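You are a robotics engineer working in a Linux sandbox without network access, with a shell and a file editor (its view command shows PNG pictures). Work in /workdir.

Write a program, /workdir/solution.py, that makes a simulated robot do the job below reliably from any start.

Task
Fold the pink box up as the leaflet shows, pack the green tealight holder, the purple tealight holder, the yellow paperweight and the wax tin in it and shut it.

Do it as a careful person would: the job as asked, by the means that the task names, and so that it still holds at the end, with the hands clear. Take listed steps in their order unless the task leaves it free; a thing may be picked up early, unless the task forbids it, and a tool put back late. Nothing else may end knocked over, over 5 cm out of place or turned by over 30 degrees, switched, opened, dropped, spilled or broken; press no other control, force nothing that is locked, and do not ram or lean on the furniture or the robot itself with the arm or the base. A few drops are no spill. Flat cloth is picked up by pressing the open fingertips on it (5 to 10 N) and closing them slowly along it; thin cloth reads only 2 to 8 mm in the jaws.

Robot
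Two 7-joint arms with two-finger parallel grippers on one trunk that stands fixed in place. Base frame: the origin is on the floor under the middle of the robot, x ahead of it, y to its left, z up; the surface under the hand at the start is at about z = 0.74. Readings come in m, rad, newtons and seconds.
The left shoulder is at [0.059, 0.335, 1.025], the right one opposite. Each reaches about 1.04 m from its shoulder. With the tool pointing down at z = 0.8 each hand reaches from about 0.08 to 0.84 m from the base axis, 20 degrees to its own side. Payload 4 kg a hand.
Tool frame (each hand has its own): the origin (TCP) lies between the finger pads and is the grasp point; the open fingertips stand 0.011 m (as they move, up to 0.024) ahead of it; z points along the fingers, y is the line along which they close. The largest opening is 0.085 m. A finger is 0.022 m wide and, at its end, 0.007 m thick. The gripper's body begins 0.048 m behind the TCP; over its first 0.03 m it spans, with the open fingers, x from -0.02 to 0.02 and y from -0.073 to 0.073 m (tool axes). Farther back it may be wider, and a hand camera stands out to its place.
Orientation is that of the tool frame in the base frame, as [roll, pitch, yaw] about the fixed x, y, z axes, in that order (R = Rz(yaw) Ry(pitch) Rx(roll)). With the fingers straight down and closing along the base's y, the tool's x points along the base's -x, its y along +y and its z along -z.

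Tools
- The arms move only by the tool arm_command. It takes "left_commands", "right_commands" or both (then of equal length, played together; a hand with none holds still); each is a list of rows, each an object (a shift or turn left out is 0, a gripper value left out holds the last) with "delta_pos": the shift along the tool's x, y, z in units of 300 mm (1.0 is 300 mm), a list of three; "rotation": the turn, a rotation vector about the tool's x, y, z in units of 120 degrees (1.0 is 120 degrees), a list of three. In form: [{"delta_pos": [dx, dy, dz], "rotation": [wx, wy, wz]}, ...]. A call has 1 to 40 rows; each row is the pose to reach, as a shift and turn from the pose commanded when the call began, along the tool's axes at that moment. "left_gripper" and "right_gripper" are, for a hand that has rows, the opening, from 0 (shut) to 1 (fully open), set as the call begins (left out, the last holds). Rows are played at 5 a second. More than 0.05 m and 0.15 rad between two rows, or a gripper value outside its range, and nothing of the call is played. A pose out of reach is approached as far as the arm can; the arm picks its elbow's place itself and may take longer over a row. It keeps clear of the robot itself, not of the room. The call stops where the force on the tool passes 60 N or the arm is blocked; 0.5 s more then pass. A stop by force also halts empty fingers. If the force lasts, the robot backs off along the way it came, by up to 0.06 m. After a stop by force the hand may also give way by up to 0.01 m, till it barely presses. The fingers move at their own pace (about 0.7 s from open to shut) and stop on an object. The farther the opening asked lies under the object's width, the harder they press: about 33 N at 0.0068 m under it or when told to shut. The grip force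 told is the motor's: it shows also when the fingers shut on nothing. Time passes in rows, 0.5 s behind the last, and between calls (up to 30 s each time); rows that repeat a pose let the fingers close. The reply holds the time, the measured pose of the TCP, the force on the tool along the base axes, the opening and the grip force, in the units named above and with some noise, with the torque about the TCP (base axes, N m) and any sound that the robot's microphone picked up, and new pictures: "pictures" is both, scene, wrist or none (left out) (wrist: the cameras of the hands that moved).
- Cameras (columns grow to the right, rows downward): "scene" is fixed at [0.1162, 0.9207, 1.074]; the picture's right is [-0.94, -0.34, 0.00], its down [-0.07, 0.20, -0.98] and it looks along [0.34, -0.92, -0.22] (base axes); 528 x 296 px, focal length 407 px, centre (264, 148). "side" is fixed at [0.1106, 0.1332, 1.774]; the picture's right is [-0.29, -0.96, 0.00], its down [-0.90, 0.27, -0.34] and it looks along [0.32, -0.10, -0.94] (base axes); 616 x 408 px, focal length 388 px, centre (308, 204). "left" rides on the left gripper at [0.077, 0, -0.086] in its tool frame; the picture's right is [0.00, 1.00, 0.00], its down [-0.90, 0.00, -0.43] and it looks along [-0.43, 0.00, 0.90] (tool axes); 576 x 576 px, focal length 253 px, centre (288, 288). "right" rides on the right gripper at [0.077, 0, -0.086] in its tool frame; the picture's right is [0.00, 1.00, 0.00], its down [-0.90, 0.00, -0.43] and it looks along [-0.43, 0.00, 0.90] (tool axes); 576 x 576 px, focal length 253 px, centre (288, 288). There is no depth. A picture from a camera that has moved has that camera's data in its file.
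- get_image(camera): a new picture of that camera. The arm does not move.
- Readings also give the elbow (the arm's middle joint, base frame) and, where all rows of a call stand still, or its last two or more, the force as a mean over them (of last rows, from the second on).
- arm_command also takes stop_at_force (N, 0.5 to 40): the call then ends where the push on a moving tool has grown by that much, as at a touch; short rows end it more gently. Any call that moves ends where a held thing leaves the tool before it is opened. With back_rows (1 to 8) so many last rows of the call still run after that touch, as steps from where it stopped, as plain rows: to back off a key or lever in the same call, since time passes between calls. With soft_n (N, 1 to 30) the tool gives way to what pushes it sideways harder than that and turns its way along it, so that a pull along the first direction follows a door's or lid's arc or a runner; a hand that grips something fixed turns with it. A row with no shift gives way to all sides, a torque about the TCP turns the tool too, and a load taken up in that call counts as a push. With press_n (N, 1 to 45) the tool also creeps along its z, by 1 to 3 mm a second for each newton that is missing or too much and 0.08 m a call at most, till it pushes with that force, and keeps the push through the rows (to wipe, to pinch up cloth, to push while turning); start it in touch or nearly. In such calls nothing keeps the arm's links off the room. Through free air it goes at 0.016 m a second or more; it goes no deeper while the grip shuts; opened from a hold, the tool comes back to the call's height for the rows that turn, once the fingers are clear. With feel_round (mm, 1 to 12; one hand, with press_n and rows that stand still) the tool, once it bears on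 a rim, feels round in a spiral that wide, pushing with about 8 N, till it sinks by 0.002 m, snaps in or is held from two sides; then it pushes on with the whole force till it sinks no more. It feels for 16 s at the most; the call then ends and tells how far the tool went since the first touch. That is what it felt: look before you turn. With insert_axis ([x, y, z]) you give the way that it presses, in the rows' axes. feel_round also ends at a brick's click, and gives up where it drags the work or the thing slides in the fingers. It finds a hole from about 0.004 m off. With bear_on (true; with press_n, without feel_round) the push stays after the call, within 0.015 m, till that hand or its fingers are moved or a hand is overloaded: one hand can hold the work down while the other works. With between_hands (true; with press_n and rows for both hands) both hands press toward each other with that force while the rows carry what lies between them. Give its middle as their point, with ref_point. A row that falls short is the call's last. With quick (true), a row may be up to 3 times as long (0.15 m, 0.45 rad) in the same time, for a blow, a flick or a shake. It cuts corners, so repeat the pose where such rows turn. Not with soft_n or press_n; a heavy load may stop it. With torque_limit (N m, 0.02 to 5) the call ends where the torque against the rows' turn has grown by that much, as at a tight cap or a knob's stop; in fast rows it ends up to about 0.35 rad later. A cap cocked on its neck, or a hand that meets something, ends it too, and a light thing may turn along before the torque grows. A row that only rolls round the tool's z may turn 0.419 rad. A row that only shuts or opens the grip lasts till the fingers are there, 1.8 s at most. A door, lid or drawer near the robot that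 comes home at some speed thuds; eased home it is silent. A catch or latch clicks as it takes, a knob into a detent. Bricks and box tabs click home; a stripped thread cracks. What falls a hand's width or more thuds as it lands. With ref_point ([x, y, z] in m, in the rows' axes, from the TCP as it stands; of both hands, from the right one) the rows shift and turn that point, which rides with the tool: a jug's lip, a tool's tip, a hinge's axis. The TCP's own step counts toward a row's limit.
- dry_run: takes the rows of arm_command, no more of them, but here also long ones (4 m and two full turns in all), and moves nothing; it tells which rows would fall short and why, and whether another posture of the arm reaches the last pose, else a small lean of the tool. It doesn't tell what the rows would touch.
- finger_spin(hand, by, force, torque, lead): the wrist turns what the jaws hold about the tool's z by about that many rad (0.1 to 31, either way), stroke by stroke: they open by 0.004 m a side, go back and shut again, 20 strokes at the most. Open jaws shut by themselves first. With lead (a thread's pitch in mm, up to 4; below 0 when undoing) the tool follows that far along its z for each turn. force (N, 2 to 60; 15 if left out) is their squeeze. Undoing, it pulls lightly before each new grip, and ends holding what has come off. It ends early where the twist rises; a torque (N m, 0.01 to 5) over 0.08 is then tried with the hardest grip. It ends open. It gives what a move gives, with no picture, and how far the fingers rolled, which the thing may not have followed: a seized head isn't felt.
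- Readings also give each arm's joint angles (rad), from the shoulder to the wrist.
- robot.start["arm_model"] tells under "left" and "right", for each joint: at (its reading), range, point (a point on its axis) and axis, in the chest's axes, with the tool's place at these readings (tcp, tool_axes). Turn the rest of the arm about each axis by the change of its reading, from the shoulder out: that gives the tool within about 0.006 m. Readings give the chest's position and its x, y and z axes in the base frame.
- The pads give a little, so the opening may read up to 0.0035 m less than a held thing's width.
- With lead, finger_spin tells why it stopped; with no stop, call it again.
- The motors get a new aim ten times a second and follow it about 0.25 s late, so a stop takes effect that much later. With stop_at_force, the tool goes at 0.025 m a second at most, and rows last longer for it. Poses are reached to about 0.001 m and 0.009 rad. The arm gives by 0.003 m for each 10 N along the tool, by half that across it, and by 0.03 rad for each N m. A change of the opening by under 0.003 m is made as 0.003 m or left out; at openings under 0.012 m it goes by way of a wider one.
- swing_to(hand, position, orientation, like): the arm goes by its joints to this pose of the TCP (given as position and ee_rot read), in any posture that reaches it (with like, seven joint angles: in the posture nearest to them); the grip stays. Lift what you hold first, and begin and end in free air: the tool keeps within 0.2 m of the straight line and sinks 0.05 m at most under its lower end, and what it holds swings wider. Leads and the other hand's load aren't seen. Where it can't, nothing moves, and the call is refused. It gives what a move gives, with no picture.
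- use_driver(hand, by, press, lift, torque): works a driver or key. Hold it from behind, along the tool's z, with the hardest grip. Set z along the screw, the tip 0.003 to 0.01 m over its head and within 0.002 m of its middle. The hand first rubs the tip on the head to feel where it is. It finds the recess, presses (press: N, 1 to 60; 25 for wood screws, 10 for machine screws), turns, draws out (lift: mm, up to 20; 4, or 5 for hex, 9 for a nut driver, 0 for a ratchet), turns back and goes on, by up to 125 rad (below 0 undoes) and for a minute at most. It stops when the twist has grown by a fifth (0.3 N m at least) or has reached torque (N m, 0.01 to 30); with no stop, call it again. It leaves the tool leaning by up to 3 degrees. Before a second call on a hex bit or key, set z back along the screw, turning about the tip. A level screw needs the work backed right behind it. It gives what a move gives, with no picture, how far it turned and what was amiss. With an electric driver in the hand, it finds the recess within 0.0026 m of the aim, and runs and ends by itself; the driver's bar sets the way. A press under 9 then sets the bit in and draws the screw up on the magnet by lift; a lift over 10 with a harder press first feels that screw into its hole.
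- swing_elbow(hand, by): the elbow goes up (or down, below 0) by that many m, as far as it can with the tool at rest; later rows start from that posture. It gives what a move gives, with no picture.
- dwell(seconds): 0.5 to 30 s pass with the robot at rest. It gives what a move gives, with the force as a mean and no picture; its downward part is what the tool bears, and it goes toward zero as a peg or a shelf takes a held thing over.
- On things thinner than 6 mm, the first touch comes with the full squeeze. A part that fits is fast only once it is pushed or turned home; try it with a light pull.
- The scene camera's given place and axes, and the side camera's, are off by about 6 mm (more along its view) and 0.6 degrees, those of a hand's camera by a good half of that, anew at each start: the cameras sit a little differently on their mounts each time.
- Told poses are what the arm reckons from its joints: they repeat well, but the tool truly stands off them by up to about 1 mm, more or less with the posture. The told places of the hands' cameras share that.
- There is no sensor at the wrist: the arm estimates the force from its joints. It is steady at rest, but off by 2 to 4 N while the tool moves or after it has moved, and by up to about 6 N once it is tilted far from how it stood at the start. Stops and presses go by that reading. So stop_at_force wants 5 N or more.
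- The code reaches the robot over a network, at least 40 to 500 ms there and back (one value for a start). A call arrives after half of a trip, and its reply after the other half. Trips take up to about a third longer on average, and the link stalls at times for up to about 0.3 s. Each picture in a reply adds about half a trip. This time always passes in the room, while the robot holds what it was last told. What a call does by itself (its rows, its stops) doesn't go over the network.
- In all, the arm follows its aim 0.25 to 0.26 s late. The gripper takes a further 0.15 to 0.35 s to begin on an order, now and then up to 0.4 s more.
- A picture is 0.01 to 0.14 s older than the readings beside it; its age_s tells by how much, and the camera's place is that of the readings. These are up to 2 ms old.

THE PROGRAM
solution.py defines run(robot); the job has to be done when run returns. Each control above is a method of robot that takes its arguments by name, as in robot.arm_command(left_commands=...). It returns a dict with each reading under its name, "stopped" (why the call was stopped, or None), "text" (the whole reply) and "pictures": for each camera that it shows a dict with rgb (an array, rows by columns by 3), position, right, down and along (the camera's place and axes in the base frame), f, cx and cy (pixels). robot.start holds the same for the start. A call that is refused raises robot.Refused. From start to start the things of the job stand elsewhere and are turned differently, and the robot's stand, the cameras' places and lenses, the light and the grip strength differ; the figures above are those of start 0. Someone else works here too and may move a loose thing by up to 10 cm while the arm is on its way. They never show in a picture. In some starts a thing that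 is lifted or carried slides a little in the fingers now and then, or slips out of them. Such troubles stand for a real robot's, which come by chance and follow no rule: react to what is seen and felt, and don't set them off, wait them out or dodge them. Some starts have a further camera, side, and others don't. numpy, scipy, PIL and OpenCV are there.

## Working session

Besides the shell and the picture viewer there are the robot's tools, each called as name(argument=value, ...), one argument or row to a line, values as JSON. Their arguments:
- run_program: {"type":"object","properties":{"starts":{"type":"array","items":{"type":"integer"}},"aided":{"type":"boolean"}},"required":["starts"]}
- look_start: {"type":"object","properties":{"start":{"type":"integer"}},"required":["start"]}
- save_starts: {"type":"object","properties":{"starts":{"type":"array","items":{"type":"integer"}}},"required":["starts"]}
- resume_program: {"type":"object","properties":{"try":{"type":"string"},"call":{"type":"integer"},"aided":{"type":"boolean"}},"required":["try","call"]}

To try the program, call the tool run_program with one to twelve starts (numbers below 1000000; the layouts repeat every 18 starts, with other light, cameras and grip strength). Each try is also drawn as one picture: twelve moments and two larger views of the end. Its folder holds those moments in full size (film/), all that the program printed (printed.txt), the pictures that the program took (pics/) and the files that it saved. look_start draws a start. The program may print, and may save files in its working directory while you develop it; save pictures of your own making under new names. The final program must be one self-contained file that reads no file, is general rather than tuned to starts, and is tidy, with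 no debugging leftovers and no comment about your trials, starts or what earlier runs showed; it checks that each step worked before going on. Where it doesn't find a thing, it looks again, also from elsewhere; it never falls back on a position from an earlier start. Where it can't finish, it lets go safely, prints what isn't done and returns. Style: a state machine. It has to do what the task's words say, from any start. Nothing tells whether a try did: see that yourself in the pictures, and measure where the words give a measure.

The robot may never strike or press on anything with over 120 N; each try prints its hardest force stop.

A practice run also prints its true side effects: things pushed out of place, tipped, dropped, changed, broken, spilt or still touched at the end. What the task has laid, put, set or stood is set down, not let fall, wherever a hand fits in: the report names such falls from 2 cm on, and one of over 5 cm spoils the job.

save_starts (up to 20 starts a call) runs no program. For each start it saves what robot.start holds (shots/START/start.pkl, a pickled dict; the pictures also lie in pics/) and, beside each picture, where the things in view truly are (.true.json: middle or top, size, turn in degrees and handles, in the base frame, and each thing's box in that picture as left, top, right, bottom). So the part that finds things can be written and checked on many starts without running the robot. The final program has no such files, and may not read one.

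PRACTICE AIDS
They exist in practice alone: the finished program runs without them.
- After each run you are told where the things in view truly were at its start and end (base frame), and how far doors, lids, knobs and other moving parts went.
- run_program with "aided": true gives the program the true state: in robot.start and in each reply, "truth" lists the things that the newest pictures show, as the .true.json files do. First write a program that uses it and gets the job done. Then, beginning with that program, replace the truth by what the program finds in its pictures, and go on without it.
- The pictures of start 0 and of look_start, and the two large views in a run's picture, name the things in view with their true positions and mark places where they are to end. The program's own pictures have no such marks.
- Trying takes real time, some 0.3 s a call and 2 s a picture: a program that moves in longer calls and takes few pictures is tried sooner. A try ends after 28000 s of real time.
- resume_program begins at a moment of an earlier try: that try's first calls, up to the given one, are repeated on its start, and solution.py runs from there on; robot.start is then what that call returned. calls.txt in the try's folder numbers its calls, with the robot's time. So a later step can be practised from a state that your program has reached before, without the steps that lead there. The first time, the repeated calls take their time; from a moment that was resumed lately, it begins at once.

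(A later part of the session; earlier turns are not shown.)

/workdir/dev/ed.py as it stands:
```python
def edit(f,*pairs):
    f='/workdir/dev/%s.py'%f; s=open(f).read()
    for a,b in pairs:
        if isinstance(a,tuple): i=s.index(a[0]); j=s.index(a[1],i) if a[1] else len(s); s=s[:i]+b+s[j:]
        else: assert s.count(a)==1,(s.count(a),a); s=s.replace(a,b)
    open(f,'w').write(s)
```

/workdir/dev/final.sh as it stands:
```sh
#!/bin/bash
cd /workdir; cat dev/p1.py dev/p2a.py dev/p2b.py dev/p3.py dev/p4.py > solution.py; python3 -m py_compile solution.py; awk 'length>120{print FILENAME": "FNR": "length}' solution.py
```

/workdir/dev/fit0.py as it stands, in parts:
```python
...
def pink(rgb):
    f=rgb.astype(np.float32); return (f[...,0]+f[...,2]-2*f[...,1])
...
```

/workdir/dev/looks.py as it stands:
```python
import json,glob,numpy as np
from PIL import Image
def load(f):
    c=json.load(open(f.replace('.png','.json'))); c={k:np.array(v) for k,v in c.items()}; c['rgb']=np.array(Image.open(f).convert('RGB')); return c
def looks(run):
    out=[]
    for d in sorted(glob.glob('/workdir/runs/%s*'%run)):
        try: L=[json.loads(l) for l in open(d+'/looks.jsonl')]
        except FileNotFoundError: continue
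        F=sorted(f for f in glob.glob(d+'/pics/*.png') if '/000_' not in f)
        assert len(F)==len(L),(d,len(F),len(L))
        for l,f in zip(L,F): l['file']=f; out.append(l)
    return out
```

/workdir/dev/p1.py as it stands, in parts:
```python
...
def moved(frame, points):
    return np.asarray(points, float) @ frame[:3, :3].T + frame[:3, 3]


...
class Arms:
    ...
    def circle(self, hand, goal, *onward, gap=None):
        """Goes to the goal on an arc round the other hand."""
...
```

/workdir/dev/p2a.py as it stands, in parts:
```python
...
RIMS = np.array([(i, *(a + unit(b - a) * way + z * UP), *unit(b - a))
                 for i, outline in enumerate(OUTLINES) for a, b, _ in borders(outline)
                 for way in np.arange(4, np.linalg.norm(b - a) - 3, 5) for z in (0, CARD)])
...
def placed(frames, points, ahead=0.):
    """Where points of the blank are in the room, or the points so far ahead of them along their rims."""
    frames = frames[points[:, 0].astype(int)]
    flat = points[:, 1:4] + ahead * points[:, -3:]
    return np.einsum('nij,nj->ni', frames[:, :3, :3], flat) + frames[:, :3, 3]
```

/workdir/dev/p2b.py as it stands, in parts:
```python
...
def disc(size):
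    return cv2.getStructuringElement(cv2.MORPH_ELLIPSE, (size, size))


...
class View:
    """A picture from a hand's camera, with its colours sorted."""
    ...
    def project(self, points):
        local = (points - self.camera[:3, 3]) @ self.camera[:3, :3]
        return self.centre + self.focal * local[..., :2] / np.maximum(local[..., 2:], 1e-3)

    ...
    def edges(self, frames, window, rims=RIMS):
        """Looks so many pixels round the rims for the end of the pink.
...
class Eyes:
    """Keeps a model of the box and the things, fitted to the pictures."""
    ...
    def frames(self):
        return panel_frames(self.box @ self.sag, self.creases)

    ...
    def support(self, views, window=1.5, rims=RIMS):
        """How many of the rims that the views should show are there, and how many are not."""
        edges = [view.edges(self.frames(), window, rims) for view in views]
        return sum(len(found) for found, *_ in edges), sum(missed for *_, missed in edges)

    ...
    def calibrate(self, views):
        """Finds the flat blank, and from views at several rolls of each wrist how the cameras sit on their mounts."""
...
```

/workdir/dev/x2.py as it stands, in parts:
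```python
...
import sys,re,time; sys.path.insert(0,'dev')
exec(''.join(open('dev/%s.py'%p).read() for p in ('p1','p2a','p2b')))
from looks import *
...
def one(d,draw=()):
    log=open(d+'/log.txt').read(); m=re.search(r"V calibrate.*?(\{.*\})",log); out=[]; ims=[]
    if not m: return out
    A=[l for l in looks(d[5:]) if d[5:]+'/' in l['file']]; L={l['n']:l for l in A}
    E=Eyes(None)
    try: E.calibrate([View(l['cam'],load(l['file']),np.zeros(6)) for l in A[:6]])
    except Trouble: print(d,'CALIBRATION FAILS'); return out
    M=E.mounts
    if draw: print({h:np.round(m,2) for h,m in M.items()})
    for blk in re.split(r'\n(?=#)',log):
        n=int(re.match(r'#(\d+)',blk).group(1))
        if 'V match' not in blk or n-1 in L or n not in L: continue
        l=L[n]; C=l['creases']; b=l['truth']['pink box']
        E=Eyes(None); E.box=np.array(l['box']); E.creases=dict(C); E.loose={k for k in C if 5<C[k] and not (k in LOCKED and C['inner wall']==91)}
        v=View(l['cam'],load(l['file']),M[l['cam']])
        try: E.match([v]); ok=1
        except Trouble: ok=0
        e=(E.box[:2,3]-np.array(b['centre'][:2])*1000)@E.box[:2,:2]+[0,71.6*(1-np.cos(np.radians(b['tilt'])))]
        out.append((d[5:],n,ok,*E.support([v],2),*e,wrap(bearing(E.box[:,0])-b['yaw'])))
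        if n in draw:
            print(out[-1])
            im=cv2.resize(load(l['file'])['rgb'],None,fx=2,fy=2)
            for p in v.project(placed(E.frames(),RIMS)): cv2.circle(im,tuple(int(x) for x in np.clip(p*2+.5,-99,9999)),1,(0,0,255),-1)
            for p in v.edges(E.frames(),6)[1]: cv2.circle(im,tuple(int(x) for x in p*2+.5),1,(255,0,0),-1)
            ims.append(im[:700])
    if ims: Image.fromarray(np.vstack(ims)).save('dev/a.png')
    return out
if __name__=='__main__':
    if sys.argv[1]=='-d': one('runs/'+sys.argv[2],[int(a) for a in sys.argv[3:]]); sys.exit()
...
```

```bash
cd /workdir && cat > dev/x3.py <<'E'
"""calibration support per view"""
import sys,re,time; sys.path.insert(0,'dev')
exec(''.join(open('dev/%s.py'%p).read() for p in ('p1','p2a','p2b')))
from looks import *
import glob
def one(d,draw=False):
    fs=[f for f in sorted(glob.glob(d+'/pics/*.png')) if '/000_' not in f][:6]
    if len(fs)<6: return
    V=[View(f[:-4].split('_')[-1],load(f),np.zeros(6)) for f in fs]; E=Eyes(None); ok='ok'
    try: E.calibrate(V)
    except Trouble: ok='FAIL'
    S=[E.support([v]) for v in V]
    print(d[5:],ok,' '.join('%d/%d'%s for s in S),'worst %.2f'%max(m/max(f,1) for f,m in S),flush=True)
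    if draw:
        ims=[]
        for v,f in zip(V,fs):
            if v.hand!=draw: continue
            im=cv2.resize(load(f)['rgb'],None,fx=2,fy=2)
            for p in v.project(placed(E.frames(),RIMS[::3])): cv2.circle(im,tuple(int(x) for x in np.clip(p*2+.5,-99,9999)),1,(0,0,255),-1)
            for p in v.edges(E.frames(),3)[1]: cv2.circle(im,tuple(int(x) for x in p*2+.5),2,(255,0,0),-1)
            c=np.clip(v.project(moved(E.box,[0,50,0]))*2-350,0,452).astype(int); ims.append(im[c[1]:c[1]+700,c[0]:c[0]+700])
        Image.fromarray(np.hstack(ims)).save('dev/a.png')
if __name__=='__main__':
    if sys.argv[1]=='-d': one('runs/'+sys.argv[2],sys.argv[3]); sys.exit()
    from multiprocessing import Pool
    Pool(2).map(one,[d for a in sys.argv[1:] for d in sorted(glob.glob('runs/%s*'%a))])
E
python3 dev/x3.py -d 072_start105 right; python3 dev/x3.py 072
```

```text
072_start105 FAIL 176/37 248/30 155/74 204/8 140/108 120/50 worst 0.77
072_start207 ok 256/39 177/1 255/40 168/0 185/57 176/1 worst 0.31
072_start105 FAIL 176/37 248/30 155/74 204/8 140/108 120/50 worst 0.77
072_start208 ok 227/24 207/0 215/30 204/0 156/44 193/1 worst 0.28
072_start209 ok 139/83 224/0 212/79 229/0 162/97 168/2 worst 0.60
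072_start235 ok 163/7 280/2 236/55 319/1 180/27 215/0 worst 0.23
072_start244 ok 236/14 197/0 243/8 186/0 165/40 188/2 worst 0.24
```

View /workdir/dev/a.png

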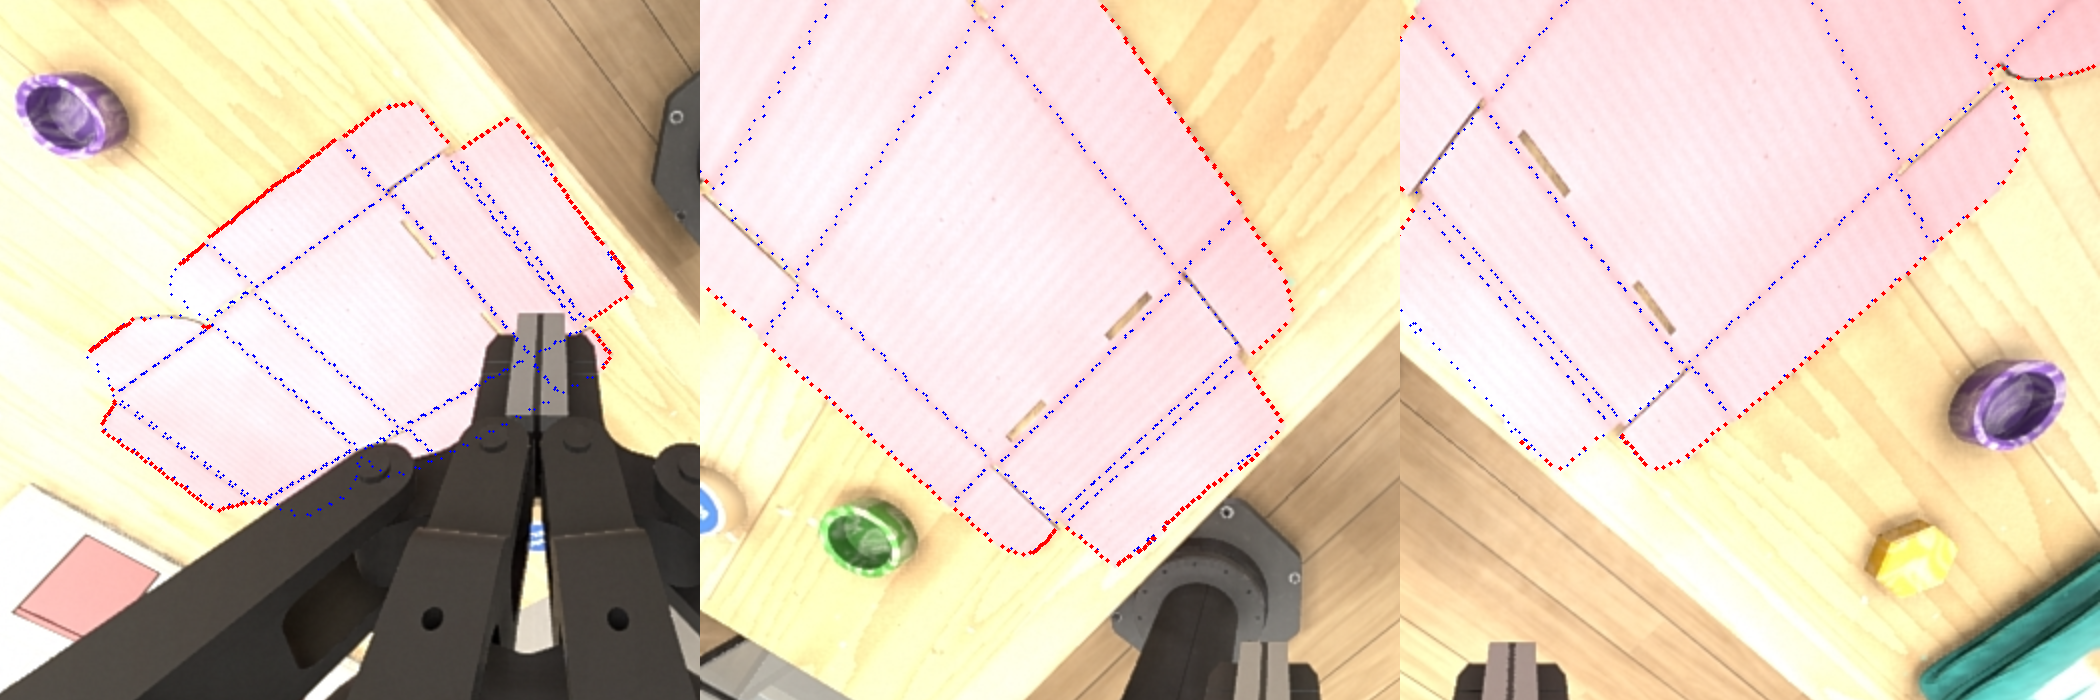

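```bash
cd /workdir && python3 - <<'E'
import sys; sys.path.insert(0,'dev')
from ed import edit
edit('p2b',("""        self.bare = np.uint8((self.pink > -.1) & (self.pink < .015) & (warm > np.where(bleached, .015, .05)) & (red > 90)
                             & (self.card == 0))
        self.hidden = cv2.dilate(cv2.morphologyEx(1 - (self.card | self.bare), cv2.MORPH_OPEN, disc(15)), disc(7))
""","""        self.bare = np.uint8((self.pink > -.1) & (self.pink < .015) & (red > 90) & (self.card == 0)
                             & (warm > np.where(bleached, .015, .05)))
        self.hidden = cv2.dilate(opened(1 - (self.card | self.bare), 15) | opened((green > 248) & (blue > 245), 5),
                                 disc(7))
"""),("""def sample(image""","""def opened(mask, size):
    return cv2.morphologyEx(np.uint8(mask), cv2.MORPH_OPEN, disc(size))


def sample(image"""),("""        masks = [cv2.morphologyEx(cv2.morphologyEx(np.uint8(mask), cv2.MORPH_OPEN, disc(2)), cv2.MORPH_CLOSE, disc(7))
                 for mask in self.colours[name]]
""","""        masks = [cv2.morphologyEx(opened(mask, 2), cv2.MORPH_CLOSE, disc(7)) for mask in self.colours[name]]
"""),("if found < max(40, 5 * missed):","if found < max(40, 3 * missed):"))
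E
python3 dev/x3.py 072_start105; python3 dev/x2.py 072; python3 dev/v7.py 072
```

```text
072_start105 ok 174/39 240/9 155/74 204/8 140/108 119/15 worst 0.77
072_start105 38 fail [141] found 149 missed 9.2 worst ratio 0.28 err mean [-0.2 -0.8  0.1] sd [1.   1.58 0.43] max [1.8 7.7 1.2]
072_start207 32 fail [] found 148 missed 4.8 worst ratio 0.11 err mean [-0.8  0.6  0.2] sd [0.91 1.05 0.4 ] max [2.7 2.5 0.9]
072_start208 32 fail [] found 154 missed 3.8 worst ratio 0.12 err mean [-0.2 -0.5 -0.1] sd [0.73 0.81 0.36] max [1.8 2.5 1. ]
072_start209 32 fail [] found 154 missed 3.0 worst ratio 0.06 err mean [ 0.1 -1.2  0.2] sd [0.85 1.24 0.27] max [2.3 4.3 1. ]
072_start235 32 fail [] found 142 missed 3.4 worst ratio 0.09 err mean [-0.5  0.6  0. ] sd [0.82 0.83 0.4 ] max [2.  2.5 1. ]
072_start244 32 fail [] found 155 missed 3.0 worst ratio 0.08 err mean [ 0.1 -1.  -0.5] sd [0.83 1.   0.3 ] max [1.9 2.8 1. ]
back ear [-1, -1, -1, -1, -1, 0, 0, 0, 0, 0, 1, 1]
back wall [-36, -36, -36, -36, -35, -35, -35, -35, -35, -35, -34, -34, -34, -34, 99, 99, 99, 99, 99, 99, 99, 99, 99, 99]
flap [0, 0, 0, 0, 1, 1]
front ear [0, 0, 0, 0, 1, 1, 1, 1, 1, 1, 1, 1]
inner wall [0, 1, 2, 2, 3, 4]
side [1, 1, 1, 1, 1, 1, 1, 1, 1, 1, 1, 1]
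wing [0, 0, 1, 1, 1, 1, 1, 1, 1, 1, 1, 1]
```

```bash
cd /workdir && python3 dev/x2.py -d 072_start105 141 54
```

```text
{'left': array([-1.19,  1.68,  1.61, -0.14,  0.13,  0.07]), 'right': array([ 2.06, -2.59,  1.75, -0.03, -0.06, -0.06])}
('072_start105', 54, 1, 102, np.int64(28), np.float64(0.10917023361140732), np.float64(-1.0629425451786854), np.float64(-0.3441337905387627))
('072_start105', 141, 0, 70, np.int64(27), np.float64(0.8374692402413872), np.float64(-1.1519867215694701), np.float64(-0.16014957938890007))
```

View /workdir/dev/a.png

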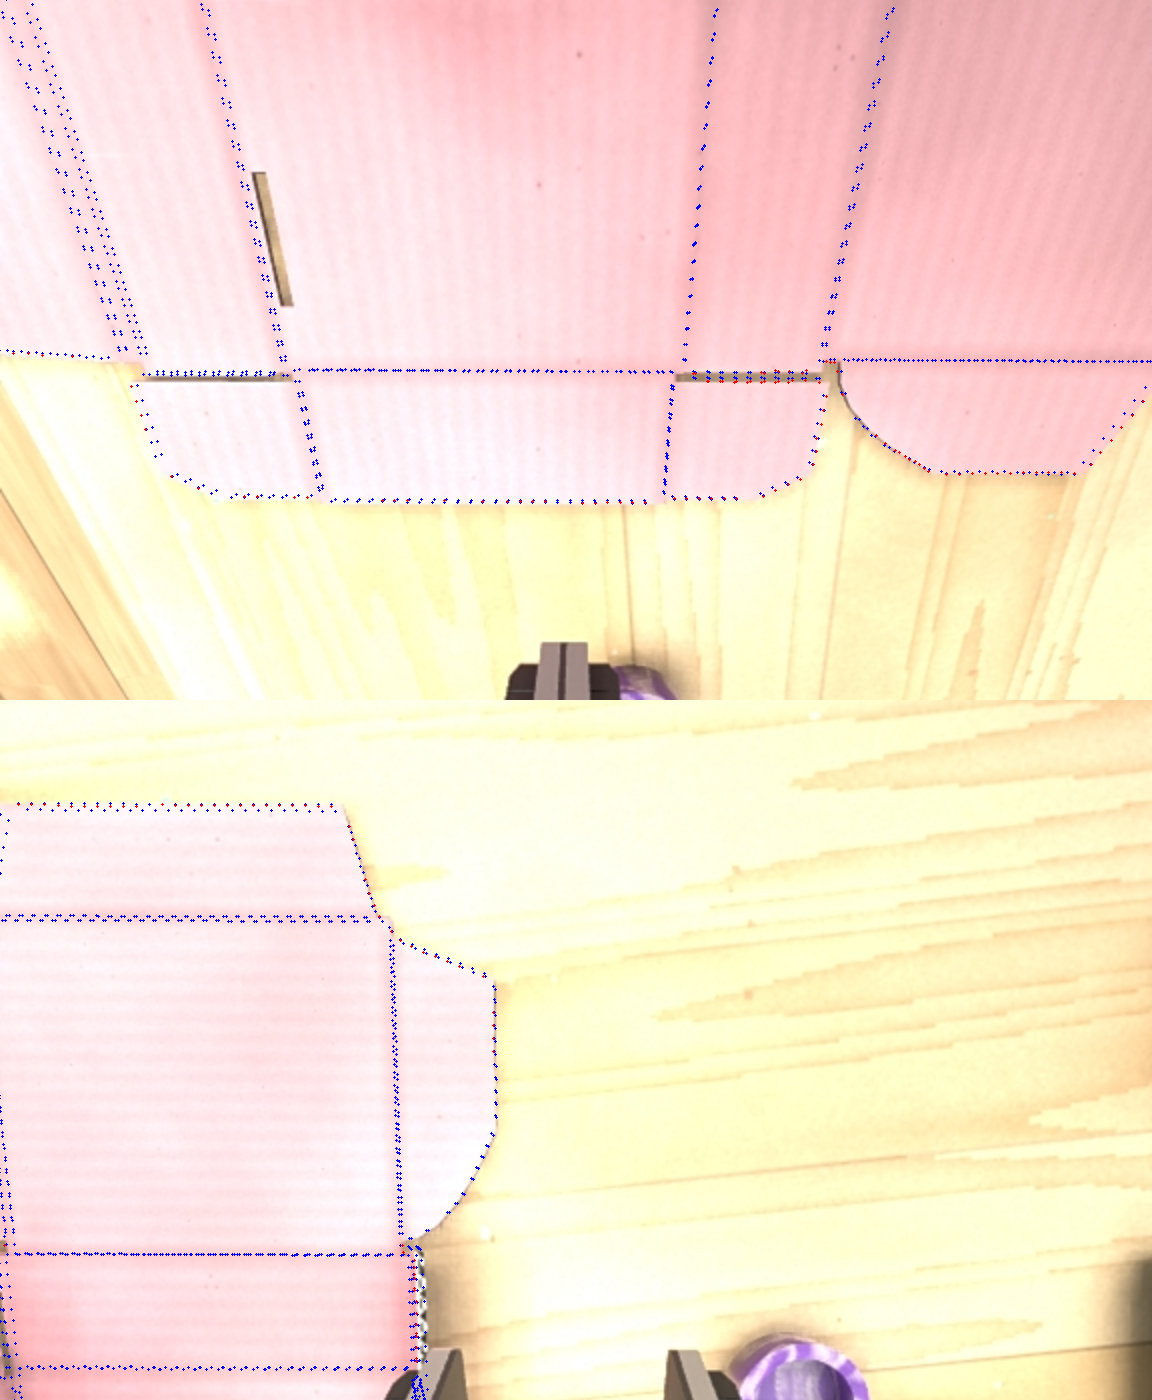

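```bash
cd /workdir && python3 - <<'E'
import sys; sys.path.insert(0,'dev')
from ed import edit
edit('p2b',("""        peaks = (drops[:, 1:-1] >= drops[:, :-2]) & (drops[:, 1:-1] > drops[:, 2:]) & (drops[:, 1:-1] > .025)
        peaks &= sample(self.hidden, lines[:, 3:-3], 1) == 0
""","""        peaks = (drops[:, 1:-1] >= drops[:, :-2]) & (drops[:, 1:-1] > drops[:, 2:])
        peaks &= drops[:, 1:-1] > np.clip(pink[:, 1:-5] / 2, .012, .025)
        peaks &= sample(self.hidden, lines[:, 3:-3], 1) == 0
"""))
E
python3 dev/x3.py 072_start105; python3 dev/x2.py 072; python3 dev/v7.py 072
```

```text
072_start105 ok 171/42 241/8 159/70 209/3 138/110 132/2 worst 0.80
072_start105 38 fail [] found 149 missed 7.0 worst ratio 0.18 err mean [-0.2 -1.1  0.1] sd [1.01 0.67 0.43] max [1.8 2.4 1.2]
072_start207 32 fail [] found 148 missed 4.7 worst ratio 0.11 err mean [-0.8  0.6  0.2] sd [0.91 1.05 0.39] max [2.7 2.5 0.9]
072_start208 32 fail [] found 154 missed 3.8 worst ratio 0.12 err mean [-0.2 -0.5 -0.1] sd [0.73 0.81 0.36] max [1.8 2.5 1. ]
072_start209 32 fail [] found 154 missed 3.0 worst ratio 0.06 err mean [ 0.1 -1.2  0.2] sd [0.85 1.24 0.27] max [2.3 4.3 1. ]
072_start235 32 fail [] found 142 missed 3.4 worst ratio 0.09 err mean [-0.5  0.6  0. ] sd [0.82 0.83 0.4 ] max [2.  2.5 1. ]
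072_start244 32 fail [] found 155 missed 2.9 worst ratio 0.08 err mean [ 0.1 -1.  -0.5] sd [0.83 1.   0.3 ] max [1.9 2.8 1. ]
back ear [-1, -1, -1, -1, -1, 0, 0, 0, 0, 0, 1, 1]
back wall [-36, -36, -36, -36, -35, -35, -35, -35, -35, -35, -35, -34, -34, -34, -34, 99, 99, 99, 99, 99, 99, 99, 99, 99]
flap [0, 0, 0, 0, 1, 1]
front ear [0, 0, 0, 0, 1, 1, 1, 1, 1, 1, 1, 1]
inner wall [0, 1, 2, 2, 3, 4]
side [1, 1, 1, 1, 1, 1, 1, 1, 1, 1, 1, 1]
wing [0, 0, 1, 1, 1, 1, 1, 1, 1, 1, 1, 1]
```

```bash
cd /workdir && python3 dev/x2.py 058 059 063 064; python3 dev/v6.py 072 063 064 | grep -v free | cut -c1-60
```

```text
multiprocessing.pool.RemoteTraceback: 
"""
Traceback (most recent call last):
  File "/workdir/dev/x2.py", line 7, in one
    log=open(d+'/log.txt').read(); m=re.search(r"V calibrate.*?(\{.*\})",log); out=[]; ims=[]
        ~~~~^^^^^^^^^^^^^^
FileNotFoundError: [Errno 2] No such file or directory: 'runs/058_start48/log.txt'
"""

The above exception was the direct cause of the following exception:

Traceback (most recent call last):
  File "/workdir/dev/x2.py", line 36, in <module>
    for R in Pool(2).map(one,[d for a in sys.argv[1:] for d in sorted(glob.glob('runs/%s*'%a))]):
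             ~~~~~~~~~~~^^^^^^^^^^^^^^^^^^^^^^^^^^^^^^^^^^^^^^^^^^^^^^^^^^^^^^^^^^^^^^^^^^^^^^^^
FileNotFoundError: [Errno 2] No such file or directory: 'runs/058_start48/log.txt'
multiprocessing.pool.RemoteTraceback: 
"""
Traceback (most recent call last):
  File "/workdir/dev/v6.py", line 7, in one
    log=open(d+'/log.txt').read(); m=re.search(r"V calibrate.*?(\{.*\})",log)
        ~~~~^^^^^^^^^^^^^^
FileNotFoundError: [Errno 2] No such file or directory: 'runs/063_start41/log.txt'
"""

The above exception was the direct cause of the following exception:

Traceback (most recent call last):
  File "/workdir/dev/v6.py", line 23, in <module>
    R=sum(Pool(2).map(one,[d for a in sys.argv[1:] for d in sorted(glob.glob('runs/%s*'%a))]),[])
          ~~~~~~~~~~~^^^^^^^^^^^^^^^^^^^^^^^^^^^^^^^^^^^^^^^^^^^^^^^^^^^^^^^^^^^^^^^^^^^^^^^^
FileNotFoundError: [Errno 2] No such file or directory: 'runs/063_start41/log.txt'
```

```bash
cd /workdir && sed -n 845,862p runs/072_start105/log.txt | cut -c1-200 | grep -v "^      "; sed -n 938,957p runs/072_start105/log.txt | cut -c1-200| grep -v "^      "
```

```text
#403 t=960 circle:392<travel:380<reach_for:1473 | l6 [-182.8   57.2   79.3] F[1 0 2] g69.9 q[  0  39 -46 109  38  48  99]
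#404 pic left Ls=89 Rs=89 LF=90 RF=90 LB=94 RB=88 fw=89 top=88 in=91 bw=33 flap=55 Lw=89 Rw=89 [0.489, -0.057, 0.741] -51.0 0
   V find gre [-0.4  1.1]
#405 t=962 come_down:1494<reach_for:1474<pack:1397 | l4 [-182.1   58.4   32.5] F[ 0 -1  1] g69.9 q[  3  44 -41 111  43  41  95]
#406 pic left Ls=89 Rs=89 LF=90 RF=90 LB=94 RB=88 fw=89 top=88 in=91 bw=33 flap=55 Lw=89 Rw=89 [0.489, -0.057, 0.741] -51.0 0
   V find gre [-0.4  0.6]
#407 t=964 come_down:1494<reach_for:1474<pack:1397 | l3 [-181.1   58.7   11.2] F[ 0 -1  2] g69.9 q[  5  46 -38 111  46  39  93]
#408 t=966 pack:1398<<lambda>:1597<g:1721 | l6 [-181.1   58.9    6.8] F[ 0 -1  2] g51.5 q[  5  46 -38 111  46  39  93]
#409 t=968 carry:1402<pack:1410<<lambda>:1597 | l6 [-184.4   -0.2   42.7] F[0 1 1] g50.4 q[  9  41 -42 114  41  41  88]
#410 t=969 carry:1402<pack:1411<<lambda>:1597 | l4 [-184.5    0.    41.5] F[0 1 0] g44.4 q[ 10  41 -42 114  41  41  87]
   ! stopped in row 1 (left hand): the held thing left the tool; the commanded pose is now the measured one
#411 t=970 pack:1424<<lambda>:1597<g:1721 | l1 [-184.4   -0.2   41.7] F[0 1 0] g44.4 q[ 10  41 -42 114  41  41  87]
#448 t=1042 go_home:335<retreat:941<pack:1429 | l9 [-216.5  154.8  194. ] F[1 0 0] g56.8 q[-12  27 -42  97  20  63 -92]
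   == 12 done
#449 t=1047 circle:392<travel:380<reach_for:1473 | r12 [250.3 161.5  78.2] F[-1  0  2] g70.4 q[  5  67 -37  40  39  71 -30]
#450 pic right Ls=89 Rs=89 LF=90 RF=90 LB=94 RB=88 fw=89 top=88 in=91 bw=33 flap=55 Lw=89 Rw=89 [0.489, -0.057, 0.741] -51.0 0
   V find pur [-1.1 -1.3]
#451 t=1050 come_down:1494<reach_for:1474<pack:1397 | r4 [251.4 161.7  32.1] F[-1 -1  1] g70.4 q[  4  70 -38  43  42  66 -32]
#452 pic right Ls=89 Rs=89 LF=90 RF=90 LB=94 RB=88 fw=89 top=88 in=91 bw=33 flap=55 Lw=89 Rw=89 [0.489, -0.057, 0.741] -51.0 0
   V find pur [-1.  -1.2]
#453 t=1051 come_down:1494<reach_for:1474<pack:1397 | r3 [251.5 162.1  10. ] F[0 0 2] g70.4 q[  5  72 -37  43  42  64 -32]
#454 t=1054 pack:1398<<lambda>:1597<g:1721 | r6 [251.9 162.7   6.2] F[0 0 2] g52.0 q[  5  72 -37  43  42  64 -32]
#455 t=1055 carry:1402<pack:1410<<lambda>:1597 | r11 [239.3 131.8  41.3] F[0 0 0] g43.7 q[  1  64 -38  55  42  62 -36]
   ! stopped in row 5 (right hand): the held thing left the tool; the commanded pose is now the measured one
#456 t=1056 pack:1424<<lambda>:1597<g:1721 | r1 [239.  131.7  41.3] F[0 0 0] g43.7 q[  1  65 -38  55  42  62 -36]
```

```bash
cd /workdir && grep -l "V calibrate" runs/*/log.txt | awk -F/ '{print $2}' | awk -F_ '{print $1}' | uniq -c | tr '\n' ' '; echo; L=$(grep -l "V calibrate" runs/*/log.txt | awk -F/ '{print $2}' | grep -v ^072 | tail -22); python3 dev/x2.py $L
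```

```text
      3 044       4 045       6 046       5 047       5 049       4 055      12 068       6 072 
047_start6 28 fail [] found 150 missed 3.3 worst ratio 0.13 err mean [-0.1  0.3 -0.2] sd [0.94 0.94 0.37] max [2.2 2.4 1.1]
049_start10 31 fail [] found 158 missed 3.3 worst ratio 0.08 err mean [ 0.8 -0.6 -0. ] sd [1.46 0.67 0.3 ] max [3.1 2.3 1. ]
049_start11 31 fail [] found 153 missed 4.0 worst ratio 0.12 err mean [-0.3 -0.2  0. ] sd [1.11 0.81 0.33] max [2.4 1.6 0.7]
049_start5 31 fail [] found 143 missed 3.6 worst ratio 0.12 err mean [0.1 0.8 0.3] sd [1.42 1.64 0.36] max [3.5 8.8 0.9]
049_start8 31 fail [] found 160 missed 4.2 worst ratio 0.15 err mean [-0.5 -0.3 -0.1] sd [1.11 0.71 0.36] max [3.7 1.8 0.7]
049_start9 31 fail [] found 152 missed 3.0 worst ratio 0.12 err mean [-0.9 -0.1 -0. ] sd [1.12 1.09 0.39] max [3.3 2.3 0.8]
055_start0 30 fail [] found 152 missed 3.7 worst ratio 0.13 err mean [ 0.3 -0.7  0.3] sd [0.93 1.29 0.32] max [3.  3.3 0.8]
055_start1 32 fail [] found 150 missed 3.0 worst ratio 0.11 err mean [ 0.7  0.2 -0. ] sd [0.8  1.13 0.32] max [2.2 4.7 0.8]
055_start15 34 fail [] found 160 missed 6.1 worst ratio 0.18 err mean [ 0.5 -1.1 -0.4] sd [1.56 1.17 0.24] max [3.7 3.6 1.1]
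055_start15 34 fail [] found 160 missed 6.1 worst ratio 0.18 err mean [ 0.5 -1.1 -0.4] sd [1.56 1.17 0.24] max [3.7 3.6 1.1]
055_start4 32 fail [] found 153 missed 3.1 worst ratio 0.13 err mean [-0.5  1.1  0.2] sd [1.33 0.73 0.52] max [6.1 2.4 1.1]
```

```bash
cd /workdir && bash dev/final.sh && mkdir -p dev/bak17 && cp dev/p[1-4]*.py solution.py dev/bak17/ && wc -l solution.py && grep -c "Spy\|truth" solution.py; python3 -m pyflakes solution.py 2>&1 | head
```

```text
1627 solution.py
0
python3.13: No module named pyflakes
```

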